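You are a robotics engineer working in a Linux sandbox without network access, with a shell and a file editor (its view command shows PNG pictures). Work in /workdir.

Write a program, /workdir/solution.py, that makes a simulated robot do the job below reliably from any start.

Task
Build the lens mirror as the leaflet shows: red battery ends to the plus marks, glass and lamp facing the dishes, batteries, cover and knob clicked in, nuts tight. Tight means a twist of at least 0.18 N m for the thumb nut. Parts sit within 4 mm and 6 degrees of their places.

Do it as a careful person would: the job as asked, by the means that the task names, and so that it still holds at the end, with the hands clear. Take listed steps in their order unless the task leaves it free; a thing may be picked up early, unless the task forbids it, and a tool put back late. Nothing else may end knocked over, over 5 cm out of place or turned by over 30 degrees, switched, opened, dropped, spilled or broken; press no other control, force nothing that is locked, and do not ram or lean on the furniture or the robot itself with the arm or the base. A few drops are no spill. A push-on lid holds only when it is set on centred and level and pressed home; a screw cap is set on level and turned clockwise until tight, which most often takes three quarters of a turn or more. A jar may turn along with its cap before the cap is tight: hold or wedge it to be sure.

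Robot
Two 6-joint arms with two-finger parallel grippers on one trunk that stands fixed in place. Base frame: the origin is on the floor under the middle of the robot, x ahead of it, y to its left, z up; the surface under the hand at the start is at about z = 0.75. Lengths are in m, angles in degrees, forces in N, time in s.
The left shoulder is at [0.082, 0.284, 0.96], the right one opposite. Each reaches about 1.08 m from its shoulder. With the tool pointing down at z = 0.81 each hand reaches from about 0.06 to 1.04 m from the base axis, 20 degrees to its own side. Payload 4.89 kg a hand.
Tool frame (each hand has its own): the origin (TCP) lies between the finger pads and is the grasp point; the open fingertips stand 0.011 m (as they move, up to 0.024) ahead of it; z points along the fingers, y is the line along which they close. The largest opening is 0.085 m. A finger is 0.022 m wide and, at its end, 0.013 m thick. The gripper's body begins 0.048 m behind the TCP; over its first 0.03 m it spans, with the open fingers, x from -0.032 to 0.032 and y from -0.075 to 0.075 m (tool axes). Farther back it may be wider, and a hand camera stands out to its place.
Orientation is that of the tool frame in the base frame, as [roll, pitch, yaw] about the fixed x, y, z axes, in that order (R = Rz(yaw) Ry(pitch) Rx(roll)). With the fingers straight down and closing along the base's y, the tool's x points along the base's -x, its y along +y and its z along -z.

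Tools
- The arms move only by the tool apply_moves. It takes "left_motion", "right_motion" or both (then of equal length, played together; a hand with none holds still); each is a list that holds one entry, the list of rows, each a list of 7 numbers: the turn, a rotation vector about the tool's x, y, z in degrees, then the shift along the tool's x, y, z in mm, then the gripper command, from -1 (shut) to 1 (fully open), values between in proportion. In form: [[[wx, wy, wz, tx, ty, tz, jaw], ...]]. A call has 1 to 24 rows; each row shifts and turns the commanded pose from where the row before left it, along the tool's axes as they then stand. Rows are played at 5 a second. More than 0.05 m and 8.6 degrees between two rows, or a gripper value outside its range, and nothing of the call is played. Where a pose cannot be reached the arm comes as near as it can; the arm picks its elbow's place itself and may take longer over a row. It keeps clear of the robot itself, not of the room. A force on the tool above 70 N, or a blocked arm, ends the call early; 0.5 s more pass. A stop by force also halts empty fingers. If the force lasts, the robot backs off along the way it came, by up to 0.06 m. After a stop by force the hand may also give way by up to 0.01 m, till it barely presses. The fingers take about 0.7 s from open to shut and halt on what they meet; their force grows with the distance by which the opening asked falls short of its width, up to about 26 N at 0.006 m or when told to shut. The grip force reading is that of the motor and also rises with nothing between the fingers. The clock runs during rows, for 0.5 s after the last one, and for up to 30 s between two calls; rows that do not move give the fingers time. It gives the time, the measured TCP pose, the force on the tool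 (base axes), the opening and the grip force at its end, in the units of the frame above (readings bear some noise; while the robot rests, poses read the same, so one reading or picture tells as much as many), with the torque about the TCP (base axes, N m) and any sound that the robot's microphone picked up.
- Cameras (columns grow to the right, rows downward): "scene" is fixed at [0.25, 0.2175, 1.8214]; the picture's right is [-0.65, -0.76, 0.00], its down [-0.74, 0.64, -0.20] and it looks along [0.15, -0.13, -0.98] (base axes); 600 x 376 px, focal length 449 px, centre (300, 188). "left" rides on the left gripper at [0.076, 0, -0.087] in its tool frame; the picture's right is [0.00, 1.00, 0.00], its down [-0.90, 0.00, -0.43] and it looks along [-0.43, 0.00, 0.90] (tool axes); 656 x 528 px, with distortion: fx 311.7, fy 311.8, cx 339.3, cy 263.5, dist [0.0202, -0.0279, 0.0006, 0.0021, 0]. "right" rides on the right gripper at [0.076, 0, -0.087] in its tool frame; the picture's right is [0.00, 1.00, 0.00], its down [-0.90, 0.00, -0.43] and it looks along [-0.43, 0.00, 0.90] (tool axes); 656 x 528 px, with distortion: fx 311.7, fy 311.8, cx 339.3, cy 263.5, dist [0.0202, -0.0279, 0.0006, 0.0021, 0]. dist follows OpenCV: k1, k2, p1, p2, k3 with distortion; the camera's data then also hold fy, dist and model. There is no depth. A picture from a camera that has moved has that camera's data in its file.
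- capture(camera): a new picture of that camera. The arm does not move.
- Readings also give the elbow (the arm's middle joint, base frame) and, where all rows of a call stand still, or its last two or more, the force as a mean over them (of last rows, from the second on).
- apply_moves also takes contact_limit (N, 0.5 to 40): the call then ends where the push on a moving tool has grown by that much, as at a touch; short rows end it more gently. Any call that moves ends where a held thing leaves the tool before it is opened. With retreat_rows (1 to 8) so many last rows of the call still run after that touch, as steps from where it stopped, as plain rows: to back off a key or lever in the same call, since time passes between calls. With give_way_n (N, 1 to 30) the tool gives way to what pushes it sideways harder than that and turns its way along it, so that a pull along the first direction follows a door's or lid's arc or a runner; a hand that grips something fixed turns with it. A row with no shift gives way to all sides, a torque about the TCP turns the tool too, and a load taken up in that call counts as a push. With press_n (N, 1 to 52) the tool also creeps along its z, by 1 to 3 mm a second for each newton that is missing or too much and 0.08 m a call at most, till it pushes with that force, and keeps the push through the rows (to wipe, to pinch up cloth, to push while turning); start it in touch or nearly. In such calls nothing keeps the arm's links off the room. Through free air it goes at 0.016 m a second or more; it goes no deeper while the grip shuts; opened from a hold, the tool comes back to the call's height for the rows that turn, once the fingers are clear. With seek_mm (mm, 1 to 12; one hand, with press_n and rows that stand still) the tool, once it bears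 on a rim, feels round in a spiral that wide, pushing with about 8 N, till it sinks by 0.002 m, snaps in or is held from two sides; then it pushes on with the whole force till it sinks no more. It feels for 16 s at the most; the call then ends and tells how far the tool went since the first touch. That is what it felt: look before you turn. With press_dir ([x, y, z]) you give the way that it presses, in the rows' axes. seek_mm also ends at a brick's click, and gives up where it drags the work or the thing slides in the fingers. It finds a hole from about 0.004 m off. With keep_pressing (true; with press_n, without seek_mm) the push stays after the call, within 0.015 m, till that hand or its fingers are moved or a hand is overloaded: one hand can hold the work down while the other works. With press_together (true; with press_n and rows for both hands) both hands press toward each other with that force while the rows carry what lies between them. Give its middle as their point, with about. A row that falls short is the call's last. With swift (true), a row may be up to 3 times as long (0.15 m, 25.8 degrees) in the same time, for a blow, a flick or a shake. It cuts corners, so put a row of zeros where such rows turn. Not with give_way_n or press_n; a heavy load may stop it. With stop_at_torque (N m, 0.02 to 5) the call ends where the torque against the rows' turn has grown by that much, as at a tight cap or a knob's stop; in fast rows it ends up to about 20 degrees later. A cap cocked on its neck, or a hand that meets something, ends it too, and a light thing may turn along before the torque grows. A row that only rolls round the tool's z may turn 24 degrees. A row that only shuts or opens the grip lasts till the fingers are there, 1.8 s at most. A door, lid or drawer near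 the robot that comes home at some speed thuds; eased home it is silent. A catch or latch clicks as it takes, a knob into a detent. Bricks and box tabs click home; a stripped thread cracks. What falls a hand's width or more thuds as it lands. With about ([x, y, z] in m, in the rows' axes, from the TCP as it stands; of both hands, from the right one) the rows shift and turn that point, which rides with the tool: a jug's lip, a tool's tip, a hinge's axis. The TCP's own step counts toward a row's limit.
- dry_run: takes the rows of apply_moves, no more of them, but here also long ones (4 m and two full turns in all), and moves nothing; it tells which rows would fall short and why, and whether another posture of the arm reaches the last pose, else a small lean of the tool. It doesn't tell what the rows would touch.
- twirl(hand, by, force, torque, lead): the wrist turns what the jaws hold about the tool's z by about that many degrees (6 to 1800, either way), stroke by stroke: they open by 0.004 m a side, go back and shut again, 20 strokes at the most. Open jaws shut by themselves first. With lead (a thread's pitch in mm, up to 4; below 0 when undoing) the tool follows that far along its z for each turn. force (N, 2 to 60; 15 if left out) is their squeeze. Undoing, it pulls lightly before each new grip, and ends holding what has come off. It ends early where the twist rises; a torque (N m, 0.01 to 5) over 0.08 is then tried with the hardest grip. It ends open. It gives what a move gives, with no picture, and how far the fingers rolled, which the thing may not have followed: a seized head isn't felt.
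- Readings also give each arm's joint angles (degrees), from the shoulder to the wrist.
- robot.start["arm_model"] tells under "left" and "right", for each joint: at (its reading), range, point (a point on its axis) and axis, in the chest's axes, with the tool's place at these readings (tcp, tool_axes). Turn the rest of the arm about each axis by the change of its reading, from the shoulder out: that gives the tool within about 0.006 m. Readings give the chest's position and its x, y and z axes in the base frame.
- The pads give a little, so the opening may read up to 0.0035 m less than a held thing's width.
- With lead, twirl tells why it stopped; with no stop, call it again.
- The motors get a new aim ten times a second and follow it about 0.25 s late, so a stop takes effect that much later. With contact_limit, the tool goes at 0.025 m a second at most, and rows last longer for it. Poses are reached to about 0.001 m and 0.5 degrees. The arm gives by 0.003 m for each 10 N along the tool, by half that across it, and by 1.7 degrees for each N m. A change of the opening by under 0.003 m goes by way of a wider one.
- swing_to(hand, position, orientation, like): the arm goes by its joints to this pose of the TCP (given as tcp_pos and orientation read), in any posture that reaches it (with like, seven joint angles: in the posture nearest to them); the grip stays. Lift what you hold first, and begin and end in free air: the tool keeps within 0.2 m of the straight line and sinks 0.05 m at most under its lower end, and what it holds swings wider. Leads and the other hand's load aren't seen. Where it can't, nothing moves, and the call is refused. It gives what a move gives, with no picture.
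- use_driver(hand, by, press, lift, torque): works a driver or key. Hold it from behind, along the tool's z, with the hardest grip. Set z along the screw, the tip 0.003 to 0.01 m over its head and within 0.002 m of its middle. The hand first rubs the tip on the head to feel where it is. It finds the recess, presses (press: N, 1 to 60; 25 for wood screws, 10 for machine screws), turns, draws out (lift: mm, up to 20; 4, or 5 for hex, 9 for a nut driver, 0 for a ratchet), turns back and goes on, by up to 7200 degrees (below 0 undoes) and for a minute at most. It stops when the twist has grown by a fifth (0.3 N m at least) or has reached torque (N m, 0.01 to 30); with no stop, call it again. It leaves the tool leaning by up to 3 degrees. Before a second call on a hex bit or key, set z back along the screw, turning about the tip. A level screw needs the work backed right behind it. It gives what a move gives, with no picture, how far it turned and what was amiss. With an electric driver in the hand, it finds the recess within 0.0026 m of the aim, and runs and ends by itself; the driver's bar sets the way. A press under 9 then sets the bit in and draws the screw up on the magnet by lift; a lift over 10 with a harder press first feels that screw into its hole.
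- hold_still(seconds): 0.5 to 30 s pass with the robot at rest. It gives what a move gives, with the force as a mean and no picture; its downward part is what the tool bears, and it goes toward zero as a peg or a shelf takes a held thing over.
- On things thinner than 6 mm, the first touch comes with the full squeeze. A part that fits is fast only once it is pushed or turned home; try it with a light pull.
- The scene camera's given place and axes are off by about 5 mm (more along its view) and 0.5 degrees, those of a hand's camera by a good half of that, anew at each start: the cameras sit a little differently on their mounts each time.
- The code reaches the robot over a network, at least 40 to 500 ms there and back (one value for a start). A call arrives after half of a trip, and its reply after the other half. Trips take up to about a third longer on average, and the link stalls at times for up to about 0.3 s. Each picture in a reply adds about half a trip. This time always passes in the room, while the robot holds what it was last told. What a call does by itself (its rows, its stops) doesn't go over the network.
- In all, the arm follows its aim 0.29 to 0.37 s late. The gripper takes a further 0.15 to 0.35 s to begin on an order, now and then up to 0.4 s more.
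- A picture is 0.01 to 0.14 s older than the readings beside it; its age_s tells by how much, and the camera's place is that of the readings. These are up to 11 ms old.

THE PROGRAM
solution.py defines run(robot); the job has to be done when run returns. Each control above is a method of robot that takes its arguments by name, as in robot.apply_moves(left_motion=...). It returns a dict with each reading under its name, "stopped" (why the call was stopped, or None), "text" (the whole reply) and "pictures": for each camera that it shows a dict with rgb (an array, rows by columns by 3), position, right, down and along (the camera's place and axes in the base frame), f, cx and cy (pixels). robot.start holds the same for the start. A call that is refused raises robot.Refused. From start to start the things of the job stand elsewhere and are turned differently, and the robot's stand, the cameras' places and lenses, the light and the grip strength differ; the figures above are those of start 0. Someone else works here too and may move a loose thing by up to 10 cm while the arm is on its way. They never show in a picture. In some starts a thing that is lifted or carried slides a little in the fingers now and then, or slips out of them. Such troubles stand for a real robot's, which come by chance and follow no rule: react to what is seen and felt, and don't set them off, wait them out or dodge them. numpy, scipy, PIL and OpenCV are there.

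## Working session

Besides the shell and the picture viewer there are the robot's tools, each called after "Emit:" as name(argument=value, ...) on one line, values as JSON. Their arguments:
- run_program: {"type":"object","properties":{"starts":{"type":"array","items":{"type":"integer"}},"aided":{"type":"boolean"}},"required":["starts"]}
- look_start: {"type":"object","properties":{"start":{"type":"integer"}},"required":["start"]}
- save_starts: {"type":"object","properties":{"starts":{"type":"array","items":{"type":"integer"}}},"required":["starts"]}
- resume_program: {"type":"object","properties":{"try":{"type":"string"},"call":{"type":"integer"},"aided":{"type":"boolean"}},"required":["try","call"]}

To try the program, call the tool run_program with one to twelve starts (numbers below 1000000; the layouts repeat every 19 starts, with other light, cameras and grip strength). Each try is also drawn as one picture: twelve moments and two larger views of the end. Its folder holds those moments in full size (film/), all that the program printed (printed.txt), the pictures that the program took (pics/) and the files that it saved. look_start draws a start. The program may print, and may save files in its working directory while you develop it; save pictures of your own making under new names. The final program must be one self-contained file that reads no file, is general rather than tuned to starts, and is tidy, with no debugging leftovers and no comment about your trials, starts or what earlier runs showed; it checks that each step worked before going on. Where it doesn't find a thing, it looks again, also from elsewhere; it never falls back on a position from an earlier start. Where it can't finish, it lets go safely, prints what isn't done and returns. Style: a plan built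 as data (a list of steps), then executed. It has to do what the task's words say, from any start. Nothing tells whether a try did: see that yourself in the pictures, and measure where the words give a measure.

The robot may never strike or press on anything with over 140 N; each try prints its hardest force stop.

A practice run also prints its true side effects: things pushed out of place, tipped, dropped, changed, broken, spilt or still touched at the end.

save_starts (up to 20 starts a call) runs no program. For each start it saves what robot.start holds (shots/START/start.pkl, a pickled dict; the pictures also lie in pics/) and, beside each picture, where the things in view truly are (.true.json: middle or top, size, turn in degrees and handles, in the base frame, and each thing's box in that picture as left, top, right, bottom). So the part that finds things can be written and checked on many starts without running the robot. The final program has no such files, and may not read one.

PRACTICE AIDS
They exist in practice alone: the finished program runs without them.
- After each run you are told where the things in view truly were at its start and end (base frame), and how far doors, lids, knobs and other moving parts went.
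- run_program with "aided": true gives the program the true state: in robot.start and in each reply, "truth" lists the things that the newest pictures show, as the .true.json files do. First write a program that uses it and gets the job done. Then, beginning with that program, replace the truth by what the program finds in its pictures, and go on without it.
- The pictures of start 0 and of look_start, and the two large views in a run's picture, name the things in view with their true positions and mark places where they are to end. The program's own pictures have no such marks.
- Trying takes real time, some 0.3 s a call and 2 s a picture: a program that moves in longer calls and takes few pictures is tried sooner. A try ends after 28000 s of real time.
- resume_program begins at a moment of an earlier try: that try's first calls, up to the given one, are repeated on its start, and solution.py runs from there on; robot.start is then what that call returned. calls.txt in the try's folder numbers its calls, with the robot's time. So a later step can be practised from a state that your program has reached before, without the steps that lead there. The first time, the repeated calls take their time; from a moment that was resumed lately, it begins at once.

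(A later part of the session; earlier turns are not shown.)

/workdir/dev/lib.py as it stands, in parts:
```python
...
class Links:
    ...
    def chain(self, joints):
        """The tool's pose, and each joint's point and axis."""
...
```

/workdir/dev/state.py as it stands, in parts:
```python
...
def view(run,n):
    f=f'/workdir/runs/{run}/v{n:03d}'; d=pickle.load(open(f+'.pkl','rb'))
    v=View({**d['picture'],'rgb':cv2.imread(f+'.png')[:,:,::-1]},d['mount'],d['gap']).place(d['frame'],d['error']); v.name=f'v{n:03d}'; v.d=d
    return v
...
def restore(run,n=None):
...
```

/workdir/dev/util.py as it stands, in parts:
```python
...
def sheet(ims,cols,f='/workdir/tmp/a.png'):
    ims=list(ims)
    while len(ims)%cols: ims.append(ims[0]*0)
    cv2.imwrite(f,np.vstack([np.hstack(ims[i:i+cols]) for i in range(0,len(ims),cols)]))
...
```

```bash
cd /workdir && sed -n 261,600p src/g_build.py
```

```text
                return seat
        raise Trouble(f'the {grasp.part.kind.name} sits awkwardly in the fingers')

    def line_up(self, seat, height):
        """Holds the part exactly at a height over a seat, as it is seen to sit in the fingers."""
        grasp = self.grasp
        for _ in range(4):
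            aimed = grasp.hold
            grasp.arm.settle(raised(seat, height) @ aimed)
            self.measure_hold()
            if distance(inverse(aimed), inverse(grasp.hold)) < 1 * MM:
                return grasp.arm.settle(raised(seat, height) @ grasp.hold)
        raise Trouble(f'the {grasp.part.kind.name} does not keep still in the fingers')

    def hold_over(self, seats, height, release=0.0):
        """Carries the held part to a height over the best of some seats, lined up with it. Returns that seat."""
        seat = self.carry_over(seats, height + 15 * MM, release)
        if next(self.bench.good_seats(self.grasp, [seat], release), None) is None:
            seat = self.carry_over(seats, height + 15 * MM, release)
        self.line_up(seat, height)
        return seat

    def height_over(self, seat):
        return (self.grasp.arm.pose @ inverse(self.grasp.hold) - seat)[2, 3]

    def let_go(self):
        """Opens the fingers and draws them clear of the part. Returns the part."""
        grasp, self.grasp = self.grasp, None
        grasp.part.pose = grasp.arm.pose @ inverse(grasp.hold)
        grasp.arm.set_opening(grasp.let_go)
        top = grasp.part.kind.corners(grasp.part.pose)[:, 2].max()
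        grasp.arm.rise(max(top + 40 * MM - grasp.arm.pose[2, 3], 20 * MM))
        return grasp.part

    def lay_aside(self):
        """Sets the held part down where there is room round it, or back into a rack."""
        arm, part = self.grasp.arm, self.grasp.part
        ways = SPINS[::3] if part.kind.twins is SPINS else (np.eye(4), HALF_TURN)
        depth = (28 if part.kind.racks else 10) * MM
        spot = self.hold_over([spot @ way for spot in self.bench.free_spots(part) for way in ways], depth)
        arm.lower(depth + 3 * MM, 3, 2 * MM)
        if part.kind.racks and self.height_over(spot) > 5 * MM:
            arm.press(8, seek_mm=4)
        self.let_go()
        if self.inspect(arm, [part]):
            self.lose_sight(part)

    def recover(self):
        """After trouble: puts down a part that is still held, or notes one that has fallen."""
        if self.grasp and self.grasp.firm():
            try:
                self.lay_aside()
            except Trouble as trouble:
                print(f'  {trouble}')
        if self.grasp and self.grasp.firm():
            self.grasp.arm.lower(0.25, 3, 3 * MM)
            self.lose_sight(self.let_go())
        if self.grasp:
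            grasp, self.grasp = self.grasp, None
            grasp.part.pose = grasp.arm.pose @ inverse(grasp.hold)
            self.lose_sight(grasp.part)
            grasp.arm.set_opening(grasp.let_go)
            grasp.arm.rise(30 * MM)


# ---------------------------------------------------------------------------------------------------------------
# Building
# ---------------------------------------------------------------------------------------------------------------

STUD_TIP = np.array([0, 4, 187]) * MM
NUT_PITCH, NUT_TRAVEL, NUT_TORQUE = 1.0 * MM, 6 * MM, 0.28
TRIES = 7


@dataclass(eq=False)
class Step:
    """A step of the leaflet: a part of a kind goes into its seat, in the foot's frame.

    put: the way in which the held part is put there.
    entry: how high over the seat (mm) the part first meets what guides it.
    push: the force (N) that presses it home; none for a part that only has to be let down.
    clicks: whether it clicks in.
    slack: how high over the seat (mm) it may come to rest in the fingers and still count as in.
    release: how high over the seat (mm) the fingers let go of it.
    on_posts: whether its seat goes with the tops of the posts.
    fasten: what is done to it once the fingers have let go.
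    """
    name: str
    kind: Kind
    seat: np.ndarray
    put: Callable
    entry: float
    push: float = 0.0
    clicks: bool = False
    slack: float = 2.0
    release: float = 0.0
    on_posts: bool = False
    fasten: Callable = None

    def met_by(self, part):
        """Whether a part is as near to this seat as the job asks."""
        kind = self.kind
        axes = [2] if kind.twins is SPINS else [0] if kind.rolls else [0, 2]
        angle = min(max(angle_between(part.pose[:3, axis], (self.seat @ twin)[:3, axis]) for axis in axes)
                    for twin in kind.twins)
        return np.linalg.norm(part.middle() - Part(kind, self.seat).middle()) < 4 * MM and angle < 6


class Builder(Handler):
    """Carries out the steps. `placed` holds the part that has been put in for each of them so far."""

    def __init__(self, robot):
        super().__init__(robot)
        self.placed, self.done = {}, []
        self.worker = self.arms[0]

    def posts(self):
        return [part for part in self.placed.values() if part.kind is POST]

    def seats(self, step, height=0.0):
        """The poses in which a part is right for a step, or a height (mm) over them."""
        seat = step.seat
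        if step.on_posts:
            studs = sorted((carry(post.pose, STUD_TIP) for post in self.posts()), key=lambda stud: stud[1])
            middle = studs[int(seat[1, 3] > 0)] if step.kind is NUT else np.mean(studs, 0)
            across = studs[1] - studs[0]
            seat = at((*middle[:2], seat[2, 3]), turned(np.arctan2(-across[0], across[1]) * UP) @ seat)
        return [raised(seat, height * MM) @ twin for twin in step.kind.twins]

    # -- Putting the held part in ------------------------------------------------------------------------------

    def lay_on(self, step):
        """For a battery: it is laid on its clips."""
        hover = (step.entry + 3) * MM
        self.hold_over(self.seats(step), hover, step.release * MM)
        self.worker.lower(hover - 4 * MM, 3, 2 * MM)
        self.check_held()

    def push_in(self, step):
        """Lowers the part into its seat and presses it home; where it bears on a rim, it feels for the way in."""
        arm, hover = self.worker, (step.entry + 3) * MM
        seat = self.hold_over(self.seats(step, step.release), hover)

        def home():
            return self.height_over(seat) < step.slack * MM and (not step.clicks or 'snap' in arm.sounds)

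        for _ in range(3):
            arm.sounds = ''
            if not arm.lower(9 * MM, 2.5, 1 * MM) and hover > 7 * MM:
                arm.lower(self.height_over(seat) + 2 * MM, 4, 2 * MM)
            self.check_held()
            if step.push or self.height_over(seat) < hover - 9 * MM:
                arm.press(step.push or 5)
            if step.push and not home():
                arm.press(step.push, seek_mm=3)
            self.check_held()
            if home():
                return
            arm.rise(hover + 2 * MM - self.height_over(seat))
            self.line_up(seat, hover)
        raise Trouble(f'the {step.kind.name} does not go in')

    def stand_in(self, step):
        """For a part that has play in its seat: it is set straight once it is in."""
        self.push_in(step)
        upright = step.seat @ self.grasp.hold
        self.worker.go_to(at((*upright[:2, 3], self.worker.pose[2, 3]), upright), rest=2)

    # -- Making it fast ----------------------------------------------------------------------------------------

    def reach_over(self, tools, opening):
        """Brings the working hand, or else the other, over the roomiest of some poses. Returns that pose."""
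        obstacles = self.bench.obstacles()
        for arm in sorted(self.arms, key=lambda arm: arm is not self.worker):
            options = (([self.bench.burden(arm, raised(tool, 25 * MM), opening, obstacles)], tool) for tool in tools)
            for tool in cheapest_first(options):
                arm.set_opening(opening)
                if self.travel(arm, raised(tool, 25 * MM), tool):
                    self.worker = arm
                    return tool
        raise Trouble('the fingers have no room')

    def press_in(self, step, part):
        """Presses a battery into its clips with the shut fingers."""
        part.pose = raised(step.seat, 5 * MM)
        top = raised(step.seat, 7 * MM + tip_reach(0.0))
        tool = self.reach_over([top @ turn('z', yaw) @ POINTING_DOWN for yaw in (90, -90)], 0.0)
        arm = self.worker
        arm.settle(raised(tool, 18 * MM))
        arm.lower(20 * MM, 6, 2 * MM)
        arm.press(step.push)
        if 'snap' not in arm.sounds:
            arm.press(2 * step.push)
        height = (arm.pose - tool)[2, 3]
        arm.rise(30 * MM)
        if 'snap' not in arm.sounds and height > 1.5 * MM:
            self.take_back(step)
            raise Trouble('the battery did not click in')
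        part.pose = step.seat

    def centre_on(self, nut):
        """Sets the open fingers round a nut on its stud, where a picture shows it: the posts have play."""
        arm, grip = self.worker, NUT.grips[0]
        found = self.refit(nut, [arm.capture()], (4, 4, 0.3, 1, 1, 0), (10, 6, 3, 2, 1.5))
        if found.share > 0.4:
            nut.pose = at(found.pose[:3, 3], np.eye(4))
        middle = raised(nut.pose, grip.tips * MM + tip_reach(grip.width * MM))
        tool = middle @ turn('z', heading(arm.pose @ POINTING_DOWN)) @ POINTING_DOWN
        arm.go_to(at((*tool[:2, 3], arm.pose[2, 3]), tool))
        if distance(arm.pose, tool) > 5 * MM and arm.feel(tool, 6, 3 * MM) and distance(arm.pose, tool) > 3 * MM:
            arm.rise(30 * MM)
            raise Trouble('the fingers met something on their way to the nut')
        arm.settle(tool)

    def screw_down(self, step, nut):
        """Turns a nut down its stud until it is tight."""
        nut.pose = at(nut.pose[:3, 3], np.eye(4))
        top = raised(nut.pose, tip_reach(NUT.grips[0].width * MM))
        self.reach_over([top @ spin @ POINTING_DOWN for spin in SPINS], (NUT.grips[0].width + 12) * MM)
        for _ in range(12):
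            self.centre_on(nut)
            rolled, stopped = self.worker.twirl(720, NUT_PITCH, NUT_TORQUE)
            nut.pose = raised(nut.pose, -min(NUT_PITCH * rolled / 360, (nut.pose - step.seat)[2, 3]))
            if stopped:
                break
        self.worker.rise(30 * MM)
        if not stopped:
            raise Trouble('the nut does not get tight')

    # -- Following the plan ------------------------------------------------------------------------------------

    def take_back(self, step):
        """Counts the part of a step as loose again, and as lying nobody knows quite where."""
        self.lose_sight(self.placed.pop(step))

    def check(self, step):
        """Looks whether the part of a step sits right, and how the posts stand by now."""
        part = self.placed[step]
        posts = [post for post in self.posts() if post is not part]
        if part in self.inspect(self.worker, [part] + posts):
            self.take_back(step)
            raise Trouble(f'the {part.kind.name} is not to be seen in its seat')
        if not step.met_by(part):
            if not (step.clicks or step.kind is NUT):
                self.placed.pop(step).built = False
            raise Trouble(f'the {part.kind.name} does not sit right')

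    def carry_out(self, step):
        """One attempt at a step; a part that has been put in already stays where it is."""
        if step not in self.placed:
            self.fetch(step.kind, self.seats(step, step.release))
            self.worker = self.grasp.arm
            step.put(self, step)
            self.worker.sounds = ''
            self.placed[step] = self.grasp.part
            self.grasp.part.built = True
            self.let_go()
        if step.fasten:
            step.fasten(self, step, self.placed[step])
        self.check(step)

    def follow(self, plan):
        """Carries out the steps in their order, as far as it can."""
        for step in plan:
            for _ in range(TRIES):
                try:
                    self.carry_out(step)
                    break
                except Trouble as trouble:
                    print(f'  {step.name}: {trouble}')
                    self.recover()
                    if isinstance(trouble, Missing):
                        return
            else:
                return
            self.done.append(step)
            print(f'done: {step.name}')

    def review(self):
        """Looks over the whole mirror once more. A step whose part is seen out of place no longer counts as done."""
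        steps = [step for step in self.done if step.kind is not BATTERY]
        unclear = self.inspect(self.worker, [self.placed[step] for step in steps]) if steps else []
        for step in steps:
            if self.placed[step] not in unclear and not step.met_by(self.placed[step]):
                self.done.remove(step)

    def stand_back(self):
        """Puts down whatever is still held, and takes both hands out of the way."""
        for action in (self.recover, *(functools.partial(self.park, arm) for arm in self.arms)):
            try:
                action()
            except Trouble as trouble:
                print(trouble)


def battery_step(name, y):
    return Step(name, BATTERY, place(35, y, -12.5), Builder.lay_on, 20, push=12, release=18.5, fasten=Builder.press_in)


def nut_step(name, y):
    return Step(name, NUT, place(-4, y, 163.2), Builder.push_in, 5, push=5, release=6, on_posts=True,
                fasten=Builder.screw_down)


PLAN = [
    battery_step('middle battery', 0),
    battery_step('left battery', 22),
    battery_step('right battery', -22),
    Step('battery cover', COVER, place(35, 0, -2), Builder.push_in, 2.5, push=14, clicks=True, slack=5),
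    Step('dimmer knob', KNOB, place(-42, 0, 8.3), Builder.push_in, 9.5, push=14, clicks=True, slack=5),
    Step('blue dish', BLUE_DISH, place(-42, 48, 2.2), Builder.push_in, 6, push=6),
    Step('green dish', GREEN_DISH, place(-42, -48, 2.2), Builder.push_in, 6, push=6),
    Step('right post', POST, place(-4, -72, -20, 180), Builder.stand_in, 20, push=8),
    Step('left post', POST, place(-4, 72, -20), Builder.stand_in, 20, push=8),
    Step('mirror', MIRROR, place(-4, 0, 75.3), Builder.stand_in, 78, slack=8, on_posts=True),
    Step('lamp bar', BAR, place(-4, 0, 149.2), Builder.stand_in, 25, on_posts=True),
    nut_step('right nut', -76),
    nut_step('left nut', 76),
]


def run(robot):
    builder = Builder(robot)
    try:
        builder.get_bearings()
        builder.follow(PLAN)
        builder.review()
    except Trouble as trouble:
        print(trouble)
    builder.stand_back()
    left = [step.name for step in PLAN if step not in builder.done]
    print(f'not done: {", ".join(left)}' if left else 'the lens mirror is built')
```

```bash
cd /workdir && cat dev/trace.py dev/tight.py dev/state.py dev/fake.py dev/util.py dev/ed.py dev/build.py dev/t_why.py dev/t_miss.py dev/t_slides.py
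```

```text
# ===== development trace (not part of the final program) =====
import pickle as _pk, time as _time, traceback as _tb
_LOG = open('trace.txt', 'w'); _N = {'pic': 0, 'call': 0, 'clock': 0, 'step': 'start'}; _B = {}
_NAMES = {'battery': 'battery', 'cover': 'battery cover', 'knob': 'dimmer knob', 'blue dish': 'lens dish', 'green dish': 'lens dish',
          'post': 'grooved post', 'mirror': 'round mirror', 'lamp bar': 'lamp bar', 'nut': 'thumb nut'}
def _log(*a):
    print(f"[{_N['call']} {_N['clock']:.0f}]", *a, file=_LOG); _LOG.flush()
def _show(p):
    return f"{np.round(p[:3,3]*1e3,1).tolist()} {np.round(Rotation.from_matrix(p[:3,:3]).as_euler('xyz',degrees=True),1).tolist()}".replace(', ', ',')
def _true(part):
    T = _N.get('truth') or []; f = _N.get('foot')
    c = part.kind.corners(); m = carry(part.pose, (c.min(0) + c.max(0)) / 2)
    T = [t for t in T if t['name'] == _NAMES[part.kind.name]]
    if not T or f is None: return ''
    t = min(T, key=lambda t: np.linalg.norm(np.array(t['centre']) - f - m))
    return f"est-true {np.round((m - np.array(t['centre']) + f) * 1e3, 1).tolist()} tilt {t['tilt']} yaw {t['yaw']}"
class _Proxy:
    def __init__(s, r): s.r = r; s.start = r.start; s.Refused = r.Refused
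    def __getattr__(s, name):
        def call(**kw):
            _N['call'] += 1
            r = getattr(s.r, name)(**kw)
            if r.get('truth'):
                _N['truth'] = r['truth']
                for t in r['truth']:
                    if t['name'] == 'mirror foot' and 'foot' not in _N: _N['foot'] = np.array(t['centre']) + [0.0004, 0.0004, 0.0085]
            if name == 'capture':
                _N['pic'] += 1; _N['reply'] = r; return r
            if name == 'dry_run':
                if 'fall short' in r['text']: _log('   DRY', r['text'][:160])
                return r
            _N['clock'] = r.get('clock', 0)
            side = kw.get('hand') or [k for k in kw if k.endswith('_motion')][0][:-7]
            keep = [l.replace("the force on the tool changed by as much as was asked; the commanded pose now lies on the row's line, as far along as the tool got", 'TOUCH')[:170]
                    for l in r['text'].split('\n') if not l.startswith(('left_', 'right_', 'chest', 'clock')) and 'joints allow' not in l]
            opts = {k: v for k, v in kw.items() if not k.endswith('_motion') and k != 'press_dir'}
            arm = [a for a in _B['b'].arms if a.side == side][0]
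            z = carry(arm.frame, np.array(r[side + '_tcp_pos']) + arm.offset)
            _log('   .', side[0], name[:5], len(kw.get(side + '_motion', [[]])[0]), opts or '', np.round(z * 1e3, 1).tolist(), r[side + '_orientation'], 'f', r[side + '_ft_force'], 'tz', r[side + '_ft_torque'][2], *(['top', round(_N.pop('top'))] if 'top' in _N else []), 'gap', r[side + '_finger_gap'], keep or '')
            if name == 'twirl' and 'keys' not in _N: _N['keys'] = 1; _log({k: v for k, v in r.items() if not k.startswith(('left_', 'right_', 'chest', 'text', 'truth'))})
            return r
        return call
def _wrap(cls, name, after=None, before=None):
    f = getattr(cls, name)
    def g(self, *a, **k):
        if before: before(self, *a, **k)
        t = _time.process_time(); r = f(self, *a, **k)
        if after: after(self, r, _time.process_time() - t, *a, **k)
        return r
    setattr(cls, name, g)
def _captured(arm, view, dt):
    b = _B['b']; n = f"v{_N['pic']:03d}"; view.name = n
    g = b.grasp
    _pk.dump(dict(picture={k: v for k, v in _N['reply']['pictures'][arm.side].items() if k != 'rgb'}, side=arm.side, gap=arm.gap, mount=arm.mount, frame=arm.frame, error=arm.camera_error, step=_N['step'],
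                  truth=_N['reply'].get('truth'), foot=_N.get('foot'), parts=[(p.kind.name, p.pose, p.built) for p in b.bench.parts], leaflets=[(l.corners, l.faces) for l in b.bench.leaflet],
                  held=g and (b.bench.parts.index(g.part), g.hold)), open(n + '.pkl', 'wb'))
    cv2.imwrite(n + '.png', view.pixels[:, :, ::-1]); _log('   pic', n, arm.side, 'drift', round(distance(view.tool, arm.pose) * 1e3, 2))
_wrap(Arm, 'capture', _captured)
_wrap(Builder, '__init__', before=lambda b, r: _B.update(b=b))
_wrap(Builder, 'carry_out', before=lambda b, s: (_N.update(step=s.name), _log('STEP', s.name)))
_wrap(Builder, 'get_bearings', lambda b, r, dt: [_log('CAL', a.side, _show(inverse(a.frame)), _show(a.camera_error)) for a in b.arms] + [_log('LEAF', [(np.round(l.low, 3).tolist(), np.round(l.high, 3).tolist()) for l in b.bench.leaflet])])
_wrap(Builder, 'take_stock', lambda b, r, dt, v: [_log('STOCK', round(dt), len(b.bench.parts))] + [_log('    ', p.kind.name, _show(p.pose)) for p in b.bench.parts if not p.built])
_wrap(Builder, 'approach', lambda b, r, dt, k, s: _log(' GRASP', r[0].arm.side, r[1], 'part', _show(r[0].part.pose), 'hold', _show(r[0].hold), r[0].opening, round(dt, 1)))
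_wrap(Builder, 'refit', lambda b, r, dt, p, v, d, *a: _log('  FIT', p.kind.name, [x.name for x in v], d[0], r.seen.tolist(), r.matched.tolist(), round(r.share, 2), _show(r.pose), 'moved', _show(at((r.pose - p.pose)[:3, 3], r.pose @ inverse(p.pose))), _true(Part(p.kind, r.pose))))
_wrap(Builder, 'measure_hold', lambda b, r, dt: _log('  HOLD', _show(b.grasp.hold), 'frame', _show(inverse(b.grasp.arm.frame))))
_wrap(Builder, 'review', before=lambda b: _log('STEP review'))
_wrap(Builder, 'pick_up', lambda b, r, dt, g: _log(' LIFTED', g.part.kind.name))
_wrap(Builder, 'height_over', lambda b, r, dt, s: _log('  height', round(r * 1e3, 2)))
_wrap(Builder, 'recover', before=lambda b: 'NoneType: None' in _tb.format_exc() or _log('TROUBLE', _tb.format_exc().strip().split('\n')[-1]))
def _glide(arm, poses, *a, **k):
    g = _B['b'].grasp
    if g and len(poses) > 6: _N['top'] = max(g.part.kind.corners(p @ inverse(g.hold))[:, 2].min() for p in poses) * 1e3
_wrap(Arm, 'glide', before=_glide)
_run = run
def run(robot):
    try: _run(_Proxy(robot))
    except BaseException:
        _log(_tb.format_exc()); raise
    finally: _log('END', 'pics', _N['pic'], 'cpu', round(_time.process_time()))
def _test(b, step, plan):
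    nut = b.placed[step]; nut.pose = at(nut.pose[:3, 3], np.eye(4))
    top = raised(nut.pose, tip_reach(0.0255))
    b.reach_over([top @ s @ POINTING_DOWN for s in SPINS], 0.0375); arm = b.worker
    b.centre_on(nut); arm.set_opening(0.0); h0 = heading(arm.pose @ POINTING_DOWN)
    def truth():
        T = [t for t in _N['truth'] if t['name'] == 'thumb nut']
        t = min(T, key=lambda t: np.linalg.norm(np.array(t['centre']) - _N['foot'] - nut.pose[:3, 3])); return t['yaw']
    y0 = truth()
    for way, count in plan:
        out = []
        for k in range(count):
            arm.sounds = ''
            r = arm.read(arm.robot.r.apply_moves(**arm.motion(arm.pose, [arm.pose @ turn('z', 3 * way)] * 3))); _N['truth'] = r.get('truth') or _N['truth']
            wrap = lambda a: (a + 180) % 360 - 180
            out.append(f"{wrap(h0 - heading(arm.pose @ POINTING_DOWN)):.0f}/{wrap(y0 - truth()):.0f}/{arm.torque[2]:.2f}{arm.sounds}")
            if abs(arm.torque[2]) > 0.75 or 'crack' in arm.sounds: break
        _log('TIGHT', step.name, way, ' '.join(out))
    arm.set_opening(0.0375); arm.rise(30 * MM)
_old_review = Builder.review
def _review(b):
    _old_review(b)
    if len(b.done) == len(PLAN):
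        _test(b, PLAN[-1], [(1, 24)]); _test(b, PLAN[-2], [(-1, 12), (1, 24)])
Builder.review = _review
"""Restores the program's state from a traced run."""
from util import *
KINDS={k.name:k for k in KIT}
class R:
    Refused=KeyError
    def __init__(s,n): s.start=pickle.load(open(f'/workdir/shots/{n%19}/start.pkl','rb'))
def view(run,n):
    f=f'/workdir/runs/{run}/v{n:03d}'; d=pickle.load(open(f+'.pkl','rb'))
    v=View({**d['picture'],'rgb':cv2.imread(f+'.png')[:,:,::-1]},d['mount'],d['gap']).place(d['frame'],d['error']); v.name=f'v{n:03d}'; v.d=d
    return v
def last(run): return max(int(f[-7:-4]) for f in glob.glob(f'/workdir/runs/{run}/v*.pkl'))
def restore(run,n=None):
    n=n or last(run); b=Builder(R(int(run.split('start')[1])))
    for i in range(1,n+1):
        d=pickle.load(open(f'/workdir/runs/{run}/v{i:03d}.pkl','rb'))
        a=[a for a in b.arms if a.side==d['side']][0]; a.frame,a.camera_error=d['frame'],d['error']
    for a in b.arms:
        if abs(a.frame[0,3]-d['frame'][0,3])>0.003: a.frame=d['frame']
    b.bench.parts=[Part(KINDS[k],p,bl) for k,p,bl in d['parts']]; b.bench.leaflet=[Solid(*l) for l in d['leaflets']]
    return b
"""A kinematic stand-in for the robot, to check the planning offline on the true layouts."""
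from util import *
import json
KN={'battery':BATTERY,'battery cover':COVER,'dimmer knob':KNOB,'lens dish':BLUE_DISH,'grooved post':POST,'round mirror':MIRROR,'lamp bar':BAR,'thumb nut':NUT}
def layout(s):
    T={}
    for f in glob.glob(f'/workdir/shots/{s}/pics/*.true.json'):
        d=json.load(open(f)); d=d if isinstance(d,list) else [v for v in d.values() if isinstance(v,list) and v and isinstance(v[0],dict)][0]
        for t in d: T[(t['name'],tuple(t['centre']))]=t
    return list(T.values())
class R:
    Refused=KeyError
    def __init__(s,n): s.start=pickle.load(open(f'/workdir/shots/{n}/start.pkl','rb'))
def builder(n):
    T=layout(n); F=[np.array(t['centre'])+([0.0004,0.0004,0.0085] if t['name']=='mirror foot' else [0.0004-0.01,0.0004,0.0175]) for t in T if t['name'] in('mirror foot','mirror board')]; F=(F+[np.array(t['centre'])-[0.095,-0.212,0.0357] for t in T if t['name']=='round mirror'])[0]
    b=Builder(R(n)); dishes=[BLUE_DISH,GREEN_DISH]
    for a in b.arms: a.frame=shift(*-F)
    b.bench.parts=[Part(k,r) for k in KIT for r in k.racks]
    for t in T:
        if t['name']=='mirror leaflet':
            b.bench.leaflet=[box(-4,15,-240,240,-150,160,shift(*(t['centre']-F))@turn('z',t['yaw']+90)@turn('y',26)@shift(-0.03))]
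        k=KN.get(t['name'])
        if k and not k.racks:
            if k is BLUE_DISH: k=dishes.pop()
            c=k.corners(); m=(c.min(0)+c.max(0))/2; p=t['centre']-F
            W=ways_to_lie(k,shift(*p)@turn('z',t['yaw']+90)); P=min(W,key=lambda w:abs(angle_between(w[:3,2],UP)-t['tilt']*(t['tilt']<40)))
            if k is BATTERY and p[2]>-0.0215: P=W[0]
            b.bench.parts.append(Part(k,at(p-P[:3,:3]@m,P)))
    return b
def jump(arm,pose):
    arm.joints=arm.joints_for(pose); arm.reading=inverse(arm.frame)@pose
def route(b,*a):
    r=next(b.bench.routes(*a),None)
    if r is None: raise Trouble('no way')
    return r
if __name__=='__main__':
  for n in map(int,sys.argv[1:]):
    try: b=builder(n)
    except IndexError: print(n,'no foot'); continue
    out=[]; t0=time.time()
    for a in b.arms: jump(a,a.home)
    for step in PLAN:
        try:
            if not b.bench.loose(step.kind): out.append(step.name+' MISSING'); continue
            P=b.bench.loose(step.kind); g=next(b.bench.grasps(b.arms,P,b.seats(step,step.release)),None); ok=bool(g); g=g or next(b.bench.grasps(b.arms,P),None)
            if not g: raise Trouble('no room '+show(P[0].pose))
            a=g.arm; a.opening=g.opening
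            lean=angle_between(-g.hold[:3,2],UP); tool=g.part.pose@g.hold
            gap=b.bench.gaps(a,tool,a.joints_for(tool),g.opening,[o for o in b.bench.obstacles(g.part) if o is not TABLE and o is not BOARD]).min(initial=0.012)
            route(b,a,g.part.pose@raised(g.hold,APPROACH)); jump(a,raised(tool,0.03))
            note=f"{a.side[0]}{'' if ok else ' STAGE'}{f' lean{lean:.0f}' if lean>1 else ''}{' narrow' if g.opening<(g.grip.width+7)*MM else ''}{f' gap{gap*1e3:.0f}' if gap<0.006 else ''}{' w%d'%g.grip.width if g.grip is not step.kind.grips[0] else ''}"
            if ok:
                S=next(b.bench.good_seats(g,b.seats(step),step.release*MM))
                goal=raised(S,(step.entry+18+6*(step.kind is NUT))*MM)@g.hold; c=route(b,a,goal,g); jump(a,goal)
                note+=f" h{max(step.kind.corners(p@inverse(g.hold))[:,2].min() for p in c)*1e3:.0f}"
            else: b.bench.free_spots(g.part)
            g.part.pose=step.seat; g.part.built=True; b.placed[step]=g.part
            v=next(b.bench.viewpoints(a,carry(g.part.pose,g.part.kind.skin[::9]),[TABLE],[])); route(b,a,v); jump(a,v); route(b,a,a.home)
            out.append(step.kind.name[:5]+':'+note)
        except Trouble as e: out.append(f'{step.name} !!{e}'); p=b.bench.loose(step.kind)[0]; p.pose=step.seat; p.built=True; b.placed[step]=p
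    print(n,round(time.time()-t0),' | '.join(out),flush=True)
import pickle,glob,os,time,sys
from lib import *
np.set_printoptions(suppress=True,linewidth=200)
MOUNT=shift(0.076, 0, -0.087) @ turn('y', -25.5) @ turn('z', 90)
def loadview(f,cal=None):
    r=pickle.load(open(f,'rb')); side=list(r['pictures'])[0]
    gap=r['last'][side+'_finger_gap'] if 'last' in r else 0.085
    v=View(r['pictures'][side],MOUNT,gap); v.side=side; v.truth=r.get('truth'); v.name=os.path.basename(f)[:-4]; v.last=r.get('last')
    if cal: v.place(*cal[side])
    return v
def draw(kind,pose,view,blockers=(),size=None,out=300,reach=1.5):
    px=view.project(kind.corners(pose)); c=(px.min(0)+px.max(0))/2; h=size or (px.max(0)-px.min(0)).max()/2*1.25+5
    k=out/(2*h); M=np.array([[k,0,out/2-k*c[0]],[0,k,out/2-k*c[1]]])
    im=cv2.warpAffine(view.pixels,M,(out,out),flags=cv2.INTER_CUBIC)[:,:,::-1].copy()
    s,n,e=match_edges(kind,pose,view,blockers,reach); p=view.project(carry(pose,s))
    for a,b,nn in zip(p,e,n):
        ok=np.isfinite(b[0]) and abs((a-b)@nn)<0.9
        cv2.circle(im,tuple(np.round(M@np.r_[a,1]).astype(int)),1,(255,255,255) if ok else (255,0,255),-1)
    cv2.putText(im,getattr(view,'name',''),(2,12),0,0.4,(0,255,255),1)
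    return im
def sheet(ims,cols,f='/workdir/tmp/a.png'):
    ims=list(ims)
    while len(ims)%cols: ims.append(ims[0]*0)
    cv2.imwrite(f,np.vstack([np.hstack(ims[i:i+cols]) for i in range(0,len(ims),cols)]))
def show(p): return f"{np.round(p[:3,3]*1e3,1)} {np.round(Rotation.from_matrix(p[:3,:3]).as_euler('xyz',degrees=True),1)}"
def sub(f,a,b,n=1):
    p='/workdir/src/'+f; s=open(p).read(); assert s.count(a)>=1,(f,a); open(p,'w').write(s.replace(a,b) if n==0 else s.replace(a,b,n))
def between(f,a,b,new):
    """Replaces from the start of a up to (not including) b."""
    p='/workdir/src/'+f; s=open(p).read(); i=s.index(a); j=s.index(b,i+1) if b else len(s); open(p,'w').write(s[:i]+new+s[j:])
import glob,sys
src=''.join(open(f).read() for f in sorted(glob.glob('/workdir/src/*.py')))
open('/workdir/dev/lib.py','w').write(src)
if len(sys.argv)>1:
    open('/workdir/solution.py','w').write(src.rstrip('\n')+'\n'+''.join(open(f).read() for f in sys.argv[1:] if f!='final'))
from state import *
b=restore(sys.argv[1],int(sys.argv[3]) if len(sys.argv)>3 else None); kind=KINDS[sys.argv[2]]
print([(np.round(l.low,2),np.round(l.high,2)) for l in b.bench.leaflet])
for part in b.bench.loose(kind):
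    print(show(part.pose))
    obs=b.bench.obstacles(part); a=b.arms[int(part.middle()[1]<0)]
    for grip,hold,cost in sorted(holds(kind),key=lambda w:w[2])[:4]:
        tool=part.pose@hold; j=a.joints_for(tool)
        if j is None: print('noik'); continue
        pts,rad=hand_balls(round((grip.width+6)*MM,3)); P=carry(tool,pts); o=[]
        for s in obs:
            c=s.clearance(P)-rad
            if c.min()<0.001: o.append((np.round(s.low*1e3).tolist(),np.round(pts[c.argmin()]*1e3).tolist(),round(c.min()*1e3,1)))
        F=carry(a.frame,a.links.forearm(j)); f=[round((s.clearance(F).min()-LINK_RADIUS)*1e3) for s in obs if s.clearance(F).min()<LINK_RADIUS]
        print(grip.width,show(hold),o[:3],f,np.round(j))
from state import *
run=sys.argv[1]; kind=KINDS[sys.argv[2]]; spot=place(float(sys.argv[3]),float(sys.argv[4]),0)
n=int([l for l in open(f'/workdir/runs/{run}/trace.txt').read().split('STOCK')[0].split('\n') if 'pic v' in l][-1].split('pic v')[1][:3])
b=restore(run,n+1); V=[view(run,i) for i in range(1,n+1)]
for v in V:
    a=[a for a in b.arms if a.side==v.d['side']][0]; v.place(a.frame,a.camera_error)
bl=b.bench.blockers()
P=ways_to_lie(kind,spot)[0]
solid,tone=kind.body[0]; bottom=kind.corners()[:,2].min()
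pic=overhead(V,bl,ground(GRID)+(solid.low[2]+solid.high[2])/2-bottom)
L=likely_places(View.tone(pic,tone),footprint(solid.corners),[0],12); print([np.round(p[:2,3]*1e3).tolist() for p in L])
f=fit_either_way(kind,ways_to_lie(kind,spot),V,bl+FOOT.solids(np.eye(4)),(5,5,3,15,15,8)); print(f and (show(f.pose),f.seen,f.matched,f.share,rests(kind,f.pose)))
ims=[draw(kind,f.pose if f else P,v,bl,size=30,out=200) for v in V if v.frames(P[None,:3,3])[0]]
sheet(ims,6,'/workdir/tmp/b.png'); b_=cv2.imread('/workdir/tmp/b.png')
o=cv2.resize(np.clip(pic[::-1,::-1,::-1]*190,0,255).astype(np.uint8),None,fx=1200/550,fy=1200/550)
cv2.imwrite('/workdir/tmp/a.png',np.vstack([o[:,:1200],b_]))
import sys,glob,re,numpy as np
for f in sorted(sum([glob.glob(f'/workdir/runs/{r}_start*/trace.txt') for r in sys.argv[1:]],[])):
    out=[]; hold=None; n=0
    for l in open(f):
        if ' GRASP' in l: hold=np.array(eval(re.search(r'hold (\[.*?\]) ',l)[1])); ang=np.array(eval(re.search(r'hold \[.*?\] (\[.*?\])',l)[1]))
        if 'LIFTED' in l: n+=1; kind=l.split('LIFTED ')[1].strip()
        if ' HOLD' in l:
            h=np.array(eval(re.search(r'HOLD (\[.*?\]) ',l)[1])); a=np.array(eval(re.search(r'HOLD \[.*?\] (\[.*?\])',l)[1]))
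            da=np.abs((a-ang+180)%360-180).max()
            if np.linalg.norm(h-hold)>2.2 or da>3: out.append(f'{n}:{kind} slid {np.round(h-hold,0).astype(int).tolist()} {da:.0f}deg')
            hold,ang=h,a
        if 'TROUBLE' in l and ('left the tool' in l or 'slipped' in l or 'come up' in l): out.append(f'{n}:{kind} DROP')
    if out: print(f.split('/')[3],n,out)
```

View /workdir/runs/012_start3/film.png

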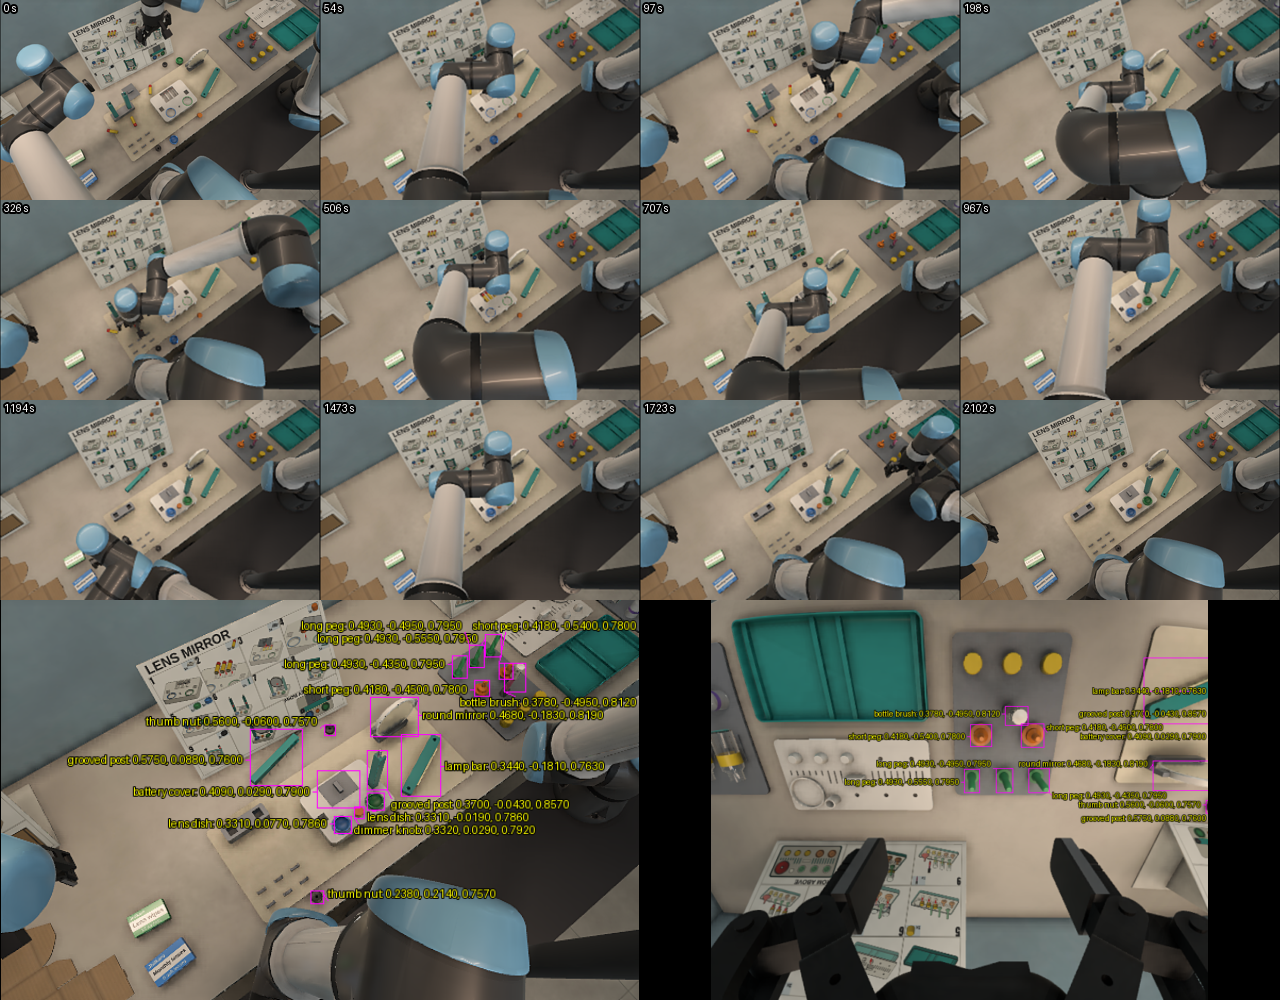

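```bash
cd /workdir && ls runs | tail -30 | tr '\n' ' '; ls runs/012_start3 | head -20 | tr '\n' ' '; grep -n "TROUBLE\|STEP" runs/012_start3/trace.txt | cut -c1-160 | head -50; grep -h TIGHT runs/012_*/trace.txt | cut -c1-330 | head -12
```

```text
008_start0 008_start1 008_start2 008_start3 009_start0 010_start0 011_start10 011_start11 011_start12 011_start14 011_start17 011_start18 011_start4 011_start5 011_start6 011_start7 011_start8 011_start9 012_start1 012_start10 012_start12 012_start13 012_start14 012_start18 012_start2 012_start3 012_start4 012_start5 012_start6 012_start9 calls.txt film film.png pics printed.txt solution.py trace.txt v001.pkl v001.png v002.pkl v002.png v003.pkl v003.png v004.pkl v004.png v005.pkl v005.png v006.pkl v006.png v007.pkl 61:[64 110] STEP middle battery
113:[111 233] STEP left battery
132:[128 275] TROUBLE <run_path>.Trouble: the battery did not come up with the fingers
133:[128 275] STEP left battery
218:[187 398] STEP right battery
272:[236 502] STEP battery cover
317:[272 570] STEP dimmer knob
367:[314 658] STEP blue dish
417:[355 745] STEP green dish
462:[392 827] STEP right post
482:[411 866] TROUBLE <run_path>.Trouble: the left hand was stopped on its way (stopped in row 14 (left hand): the held thing left the tool; the commanded pose 
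485:[413 871] STEP right post
561:[467 975] STEP left post
567:[471 983] TROUBLE <run_path>.Trouble: the post is no longer where it was
568:[471 983] STEP left post
738:[589 1200] TROUBLE <run_path>.Trouble: the left hand did not reach its aim
739:[589 1200] STEP left post
892:[696 1393] TROUBLE <run_path>.Trouble: the left hand did not reach its aim
893:[696 1393] STEP left post
1175:[896 1722] TROUBLE <run_path>.Trouble: the right hand did not reach its aim
1176:[896 1722] STEP left post
1178:[898 1724] TROUBLE <run_path>.Trouble: the right hand did not reach its aim
1179:[898 1724] STEP left post
1484:[1115 2076] TROUBLE <run_path>.Missing: no post is to be seen
1485:[1115 2076] STEP review
[712 1790] TIGHT left nut 1 3/3/0.25 6/6/0.20 8/9/0.25 12/12/0.27 14/14/0.25 17/17/0.32 20/19/0.27 24/19/0.24 27/20/0.25 30/20/0.23 32/20/0.19 36/20/0.16 39/21/0.10 42/21/0.07 45/21/0.16 48/21/0.21 51/22/0.31 53/22/0.31 57/23/0.24 59/23/0.24 63/23/0.23 66/24/0.19 68/24/0.20 72/24/0.15
[721 1848] TIGHT right nut -1 -3/-1/-0.13 -5/-1/-0.14 -8/-3/-0.17 -11/-6/-0.17 -14/-9/-0.18 -17/-12/-0.22 -21/-15/-0.16 -24/-18/-0.08 -27/-22/-0.06 -30/-25/-0.12 -33/-27/-0.12 -36/-30/-0.08
[721 1848] TIGHT right nut 1 -33/-28/0.08 -30/-25/0.11 -27/-22/0.13 -24/-20/0.13 -21/-17/0.16 -18/-15/0.17 -15/-12/0.18 -12/-10/0.19 -9/-7/0.25 -6/-5/0.23 -3/-2/0.27 -0/0/0.25 3/2/0.25 5/5/0.35 8/6/0.26 12/6/0.26 15/7/0.26 18/7/0.19 21/7/0.18 24/7/0.18 27/7/0.13 30/7/0.09 33/7/0.06 36/8/0.02
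[747 1609] TIGHT left nut 1 2/1/0.26 5/4/0.21 8/6/0.28 11/9/0.27 14/11/0.28 17/14/0.34 20/16/0.35 23/19/0.34 26/21/0.42 29/24/0.40 32/27/0.41 35/29/0.42 38/31/0.45 41/34/0.54 44/36/0.48 47/36/0.47 50/37/0.44 53/37/0.41 56/37/0.33 59/38/0.30 62/38/0.25 65/38/0.23 68/38/0.20 71/39/0.29
[759 1657] TIGHT right nut -1 -3/0/-0.16 -6/-2/-0.16 -9/-5/-0.19 -12/-7/-0.15 -15/-10/-0.24 -18/-13/-0.15 -21/-17/-0.14 -24/-20/-0.05 -27/-23/-0.07 -30/-25/-0.09 -33/-29/-0.04 -36/-32/-0.07
[759 1657] TIGHT right nut 1 -33/-29/0.06 -30/-26/0.10 -27/-23/0.14 -24/-20/0.11 -21/-17/0.12 -18/-14/0.28 -15/-11/0.16 -12/-8/0.20 -10/-5/0.18 -6/-2/0.26 -4/1/0.29 -0/4/0.25 2/7/0.38 5/10/0.31 8/13/0.35 11/16/0.40 14/18/0.44 17/21/0.41 20/23/0.49 23/25/0.47 26/28/0.53 29/30/0.53 32/31/0.46 35/31/0.38
[676 1542] TIGHT left nut 1 3/3/0.21 6/6/0.27 8/9/0.26 12/12/0.27 15/14/0.36 18/15/0.26 21/15/0.24 24/15/0.25 27/16/0.19 30/16/0.18 33/16/0.10 36/16/0.12 39/16/0.11 42/16/0.17 45/17/0.18 48/17/0.33 51/18/0.30 53/18/0.24 57/19/0.24 60/19/0.20 63/19/0.13 66/20/0.17 69/20/0.12 72/20/0.08
[688 1597] TIGHT right nut -1 -2/-3/-0.22 -5/-6/-0.20 -8/-8/-0.15 -11/-11/-0.17 -15/-15/-0.19 -18/-18/-0.13 -21/-21/-0.04 -24/-24/-0.09 -27/-27/-0.04 -30/-30/-0.05 -33/-33/-0.05 -36/-36/-0.04
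[688 1597] TIGHT right nut 1 -33/-33/0.08 -30/-30/0.05 -27/-28/0.07 -24/-25/0.10 -21/-23/0.11 -18/-20/0.17 -15/-18/0.13 -12/-15/0.14 -9/-13/0.22 -6/-10/0.16 -3/-7/0.20 -0/-5/0.25 3/-3/0.27 6/0/0.28 9/2/0.32 12/5/0.30 15/7/0.35 17/7/0.26 21/8/0.26 24/8/0.26 27/8/0.18 30/8/0.16 33/9/0.17 36/9/0.10
[733 1568] TIGHT left nut 1 3/0/0.09 6/0/0.06 9/0/0.12 12/1/0.17 15/3/0.24 18/6/0.24 20/8/0.23 24/11/0.27 27/11/0.25 30/12/0.24 33/12/0.19 36/12/0.15 39/12/0.15 42/13/0.10 45/13/0.09 48/13/0.06 51/13/0.18 54/13/0.23 57/14/0.29 60/14/0.27 63/14/0.19 66/15/0.17 69/15/0.16 72/15/0.15
[745 1620] TIGHT right nut -1 -3/0/-0.16 -6/-1/-0.22 -9/-1/-0.15 -12/-1/-0.10 -15/-1/-0.05 -18/-1/-0.02 -21/-2/-0.20 -24/-3/-0.12 -27/-6/-0.15 -30/-10/-0.13 -33/-13/-0.12 -36/-16/-0.05
[745 1620] TIGHT right nut 1 -34/-14/0.13 -31/-11/0.20 -28/-9/0.12 -25/-7/0.18 -22/-4/0.20 -19/-1/0.17 -16/1/0.27 -13/3/0.13 -10/4/0.22 -7/4/0.22 -4/4/0.19 -1/5/0.15 2/5/0.14 5/5/0.13 8/5/0.10 12/5/0.14 14/5/0.19 17/6/0.22 20/6/0.31 23/7/0.26 26/7/0.15 29/7/0.18 32/7/0.20 35/8/0.14
```

```bash
cd /workdir/dev && python t_slides.py 008 010 011 012; grep -h -B3 -A1 "TROUBLE.*\(left the tool\|slipped\|come up\)" ../runs/01[12]_*/trace.txt | cut -c1-260 | head -70
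```

```text
[76 159]    . l apply 1  [-1.4, 285.6, -0.4] [179.9, -0.1, 137.2] f [-0.3, 0.2, 0.3] tz 0.0 gap 0.014 
[77 161]    . l apply 7 {'contact_limit': 15} [-1.7, 284.9, 30.5] [179.9, -0.1, 137.2] f [0.4, -0.5, -0.2] tz 0.01 gap 0.014 
[79 164]    . l apply 16  [20.3, 116.7, 46.4] [-180.0, 0.0, 163.1] f [0.4, 3.1, 0.1] tz -0.03 gap 0.0 ['stopped in row 10 (left hand): the held thing left the tool; the commanded pose is now the measured one']
[79 164] TROUBLE <run_path>.Trouble: the left hand was stopped on its way (stopped in row 10 (left hand): the held thing left the tool; the commanded pose is now the measured one)
[79 164] STEP middle battery
--
[196 361]    . l apply 1  [108.2, 342.8, -1.3] [179.9, -23.7, -17.9] f [0.5, -0.8, 0.1] tz 0.0 gap 0.0132 
[197 363]    . l apply 7 {'contact_limit': 15} [108.1, 342.7, 28.9] [179.9, -23.7, -17.9] f [0.2, -0.3, -1.0] tz 0.0 gap 0.0132 
[199 367]    . l apply 24  [95.2, 230.0, 209.3] [179.9, -23.6, -68.0] f [1.0, -0.6, 0.1] tz -0.01 gap 0.0 ['heard: thud', 'stopped in row 17 (left hand): the held thing left the tool; the commanded pose is now the measured one']
[199 367] TROUBLE <run_path>.Trouble: the left hand was stopped on its way (stopped in row 17 (left hand): the held thing left the tool; the commanded pose is now the measured one)
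[199 367] STEP right battery
--
[123 217]    . l apply 7 {'contact_limit': 12} [9.3, 331.8, 29.3] [179.8, -4.4, 81.5] f [-0.2, 0.8, 0.0] tz 0.01 gap 0.014 
[123 217]  LIFTED battery
[125 221]    . l apply 23  [-14.0, 116.2, 46.3] [179.8, -9.8, 148.9] f [-1.1, 1.1, 1.6] tz 0.0 top 19 gap 0.0 ['stopped in row 16 (left hand): the held thing left the tool; the commanded pose is now the measured one']
[125 221] TROUBLE <run_path>.Trouble: the left hand was stopped on its way (stopped in row 16 (left hand): the held thing left the tool; the commanded pose is now the measured one)
[126 222]    . l apply 1  [-13.2, 117.4, 45.5] [179.8, -10.0, 148.9] f [-0.1, -0.3, -1.3] tz -0.01 gap 0.0187 
--
[126 270]    . l apply 7 {'contact_limit': 12} [16.6, 206.2, 30.9] [-179.9, 0.0, 172.0] f [0.0, -0.1, 0.4] tz -0.01 gap 0.0 
[127 272]    . l apply 1  [16.6, 206.2, 30.9] [-179.9, 0.0, 171.9] f [0.7, -0.4, -0.4] tz 0.02 gap 0.0261 
[128 275]    . l apply 10 {'contact_limit': 12} [17.0, 206.3, 76.0] [-179.9, 0.0, 171.9] f [-0.2, -0.6, -1.0] tz -0.03 gap 0.0261 
[128 275] TROUBLE <run_path>.Trouble: the battery did not come up with the fingers
[128 275] STEP left battery
--
[409 862]    . l apply 7 {'contact_limit': 12} [93.3, 255.5, 160.6] [-179.8, 0.5, -90.3] f [0.2, 0.3, 0.3] tz -0.03 gap 0.02 
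[409 862]  LIFTED post
[411 866]    . l apply 24  [192.2, 72.7, 170.3] [-179.9, 0.3, -167.7] f [0.4, 1.5, -0.9] tz 0.03 top 18 gap 0.0001 ['stopped in row 14 (left hand): the held thing left the tool; the commanded pose is now the measured one']
[411 866] TROUBLE <run_path>.Trouble: the left hand was stopped on its way (stopped in row 14 (left hand): the held thing left the tool; the commanded pose is now the measured one)
[412 868]    . l apply 1  [192.3, 73.0, 170.0] [-179.9, 0.4, -167.0] f [-0.8, -0.3, 0.2] tz 0.01 gap 0.0244 
--
[81 153]    . l apply 7 {'contact_limit': 12} [-34.2, 336.3, 24.3] [-179.8, -0.5, -108.8] f [0.0, 0.9, -0.7] tz 0.01 gap 0.0141 
[81 153]  LIFTED battery
[83 156]    . l apply 18  [-19.9, 273.9, 41.1] [179.7, -0.3, -121.6] f [0.4, 0.5, -0.3] tz 0.0 top 19 gap 0.0 ['stopped in row 8 (left hand): the held thing left the tool; the commanded pose is now the measured one']
[83 156] TROUBLE <run_path>.Trouble: the left hand was stopped on its way (stopped in row 8 (left hand): the held thing left the tool; the commanded pose is now the measured one)
[84 157]    . l apply 1  [-20.2, 275.7, 40.6] [179.7, -0.3, -121.4] f [-0.8, 0.1, -0.1] tz 0.02 gap 0.0189 
--
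[154 295]    . l apply 7 {'contact_limit': 12} [91.9, 338.9, 28.5] [179.9, 23.8, 161.3] f [0.3, -0.6, -0.4] tz -0.02 gap 0.0132 
[154 295]  LIFTED battery
[156 298]    . l apply 21  [-6.5, 266.9, 46.3] [-179.9, 24.1, 167.1] f [-1.0, 0.6, 0.3] tz -0.01 top 19 gap 0.0 ['stopped in row 10 (left hand): the held thing left the tool; the commanded pose is now the measured one']
[156 298] TROUBLE <run_path>.Trouble: the left hand was stopped on its way (stopped in row 10 (left hand): the held thing left the tool; the commanded pose is now the measured one)
[157 299]    . l apply 1  [-5.5, 267.8, 46.2] [-179.9, 24.1, 167.0] f [0.4, 0.3, -0.9] tz 0.0 gap 0.0187 Traceback (most recent call last):
  File "/workdir/dev/t_slides.py", line 10, in <module>
    if np.linalg.norm(h-hold)>2.2 or da>3: out.append(f'{n}:{kind} slid {np.round(h-hold,0).astype(int).tolist()} {da:.0f}deg')
                                                             ^^^^
NameError: name 'kind' is not defined
```

```bash
cd /workdir/dev && cat > t_x.py <<'E'
from state import *
ims=[]
for n in (59,60,61):
    v=view('012_start3',n); ims.append(v.pixels[:,:,::-1])
sheet(ims,2)
b=restore('012_start3',59)
a=b.arms[0]; t,p,ax=a.links.chain(a.joints); print(ax[-1]@t[:3,2])
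a=b.arms[1]; t,p,ax=a.links.chain(a.joints); print(ax[-1]@t[:3,2])
print([ (t['name'],t['centre'],t['tilt'],t['yaw']) for t in v.d['truth'] if 'post' in t['name']], v.d['foot'])
print([t for t in v.d['truth'] if 'post' in t['name']][0])
E
python build.py && python t_x.py
```

```text
-0.9999999999999998
1.0000004249999
[('grooved post', [0.575, 0.088, 0.76], 90, -166.0), ('grooved post', [0.468, 0.214, 0.853], 0, -90.0)] [0.3734 0.0294 0.7835]
{'name': 'grooved post', 'centre': [0.575, 0.088, 0.76], 'size': [0.018, 0.02, 0.187], 'yaw': -166.0, 'tilt': 90, 'foot_top_z': [0.75, 0.77]}
```

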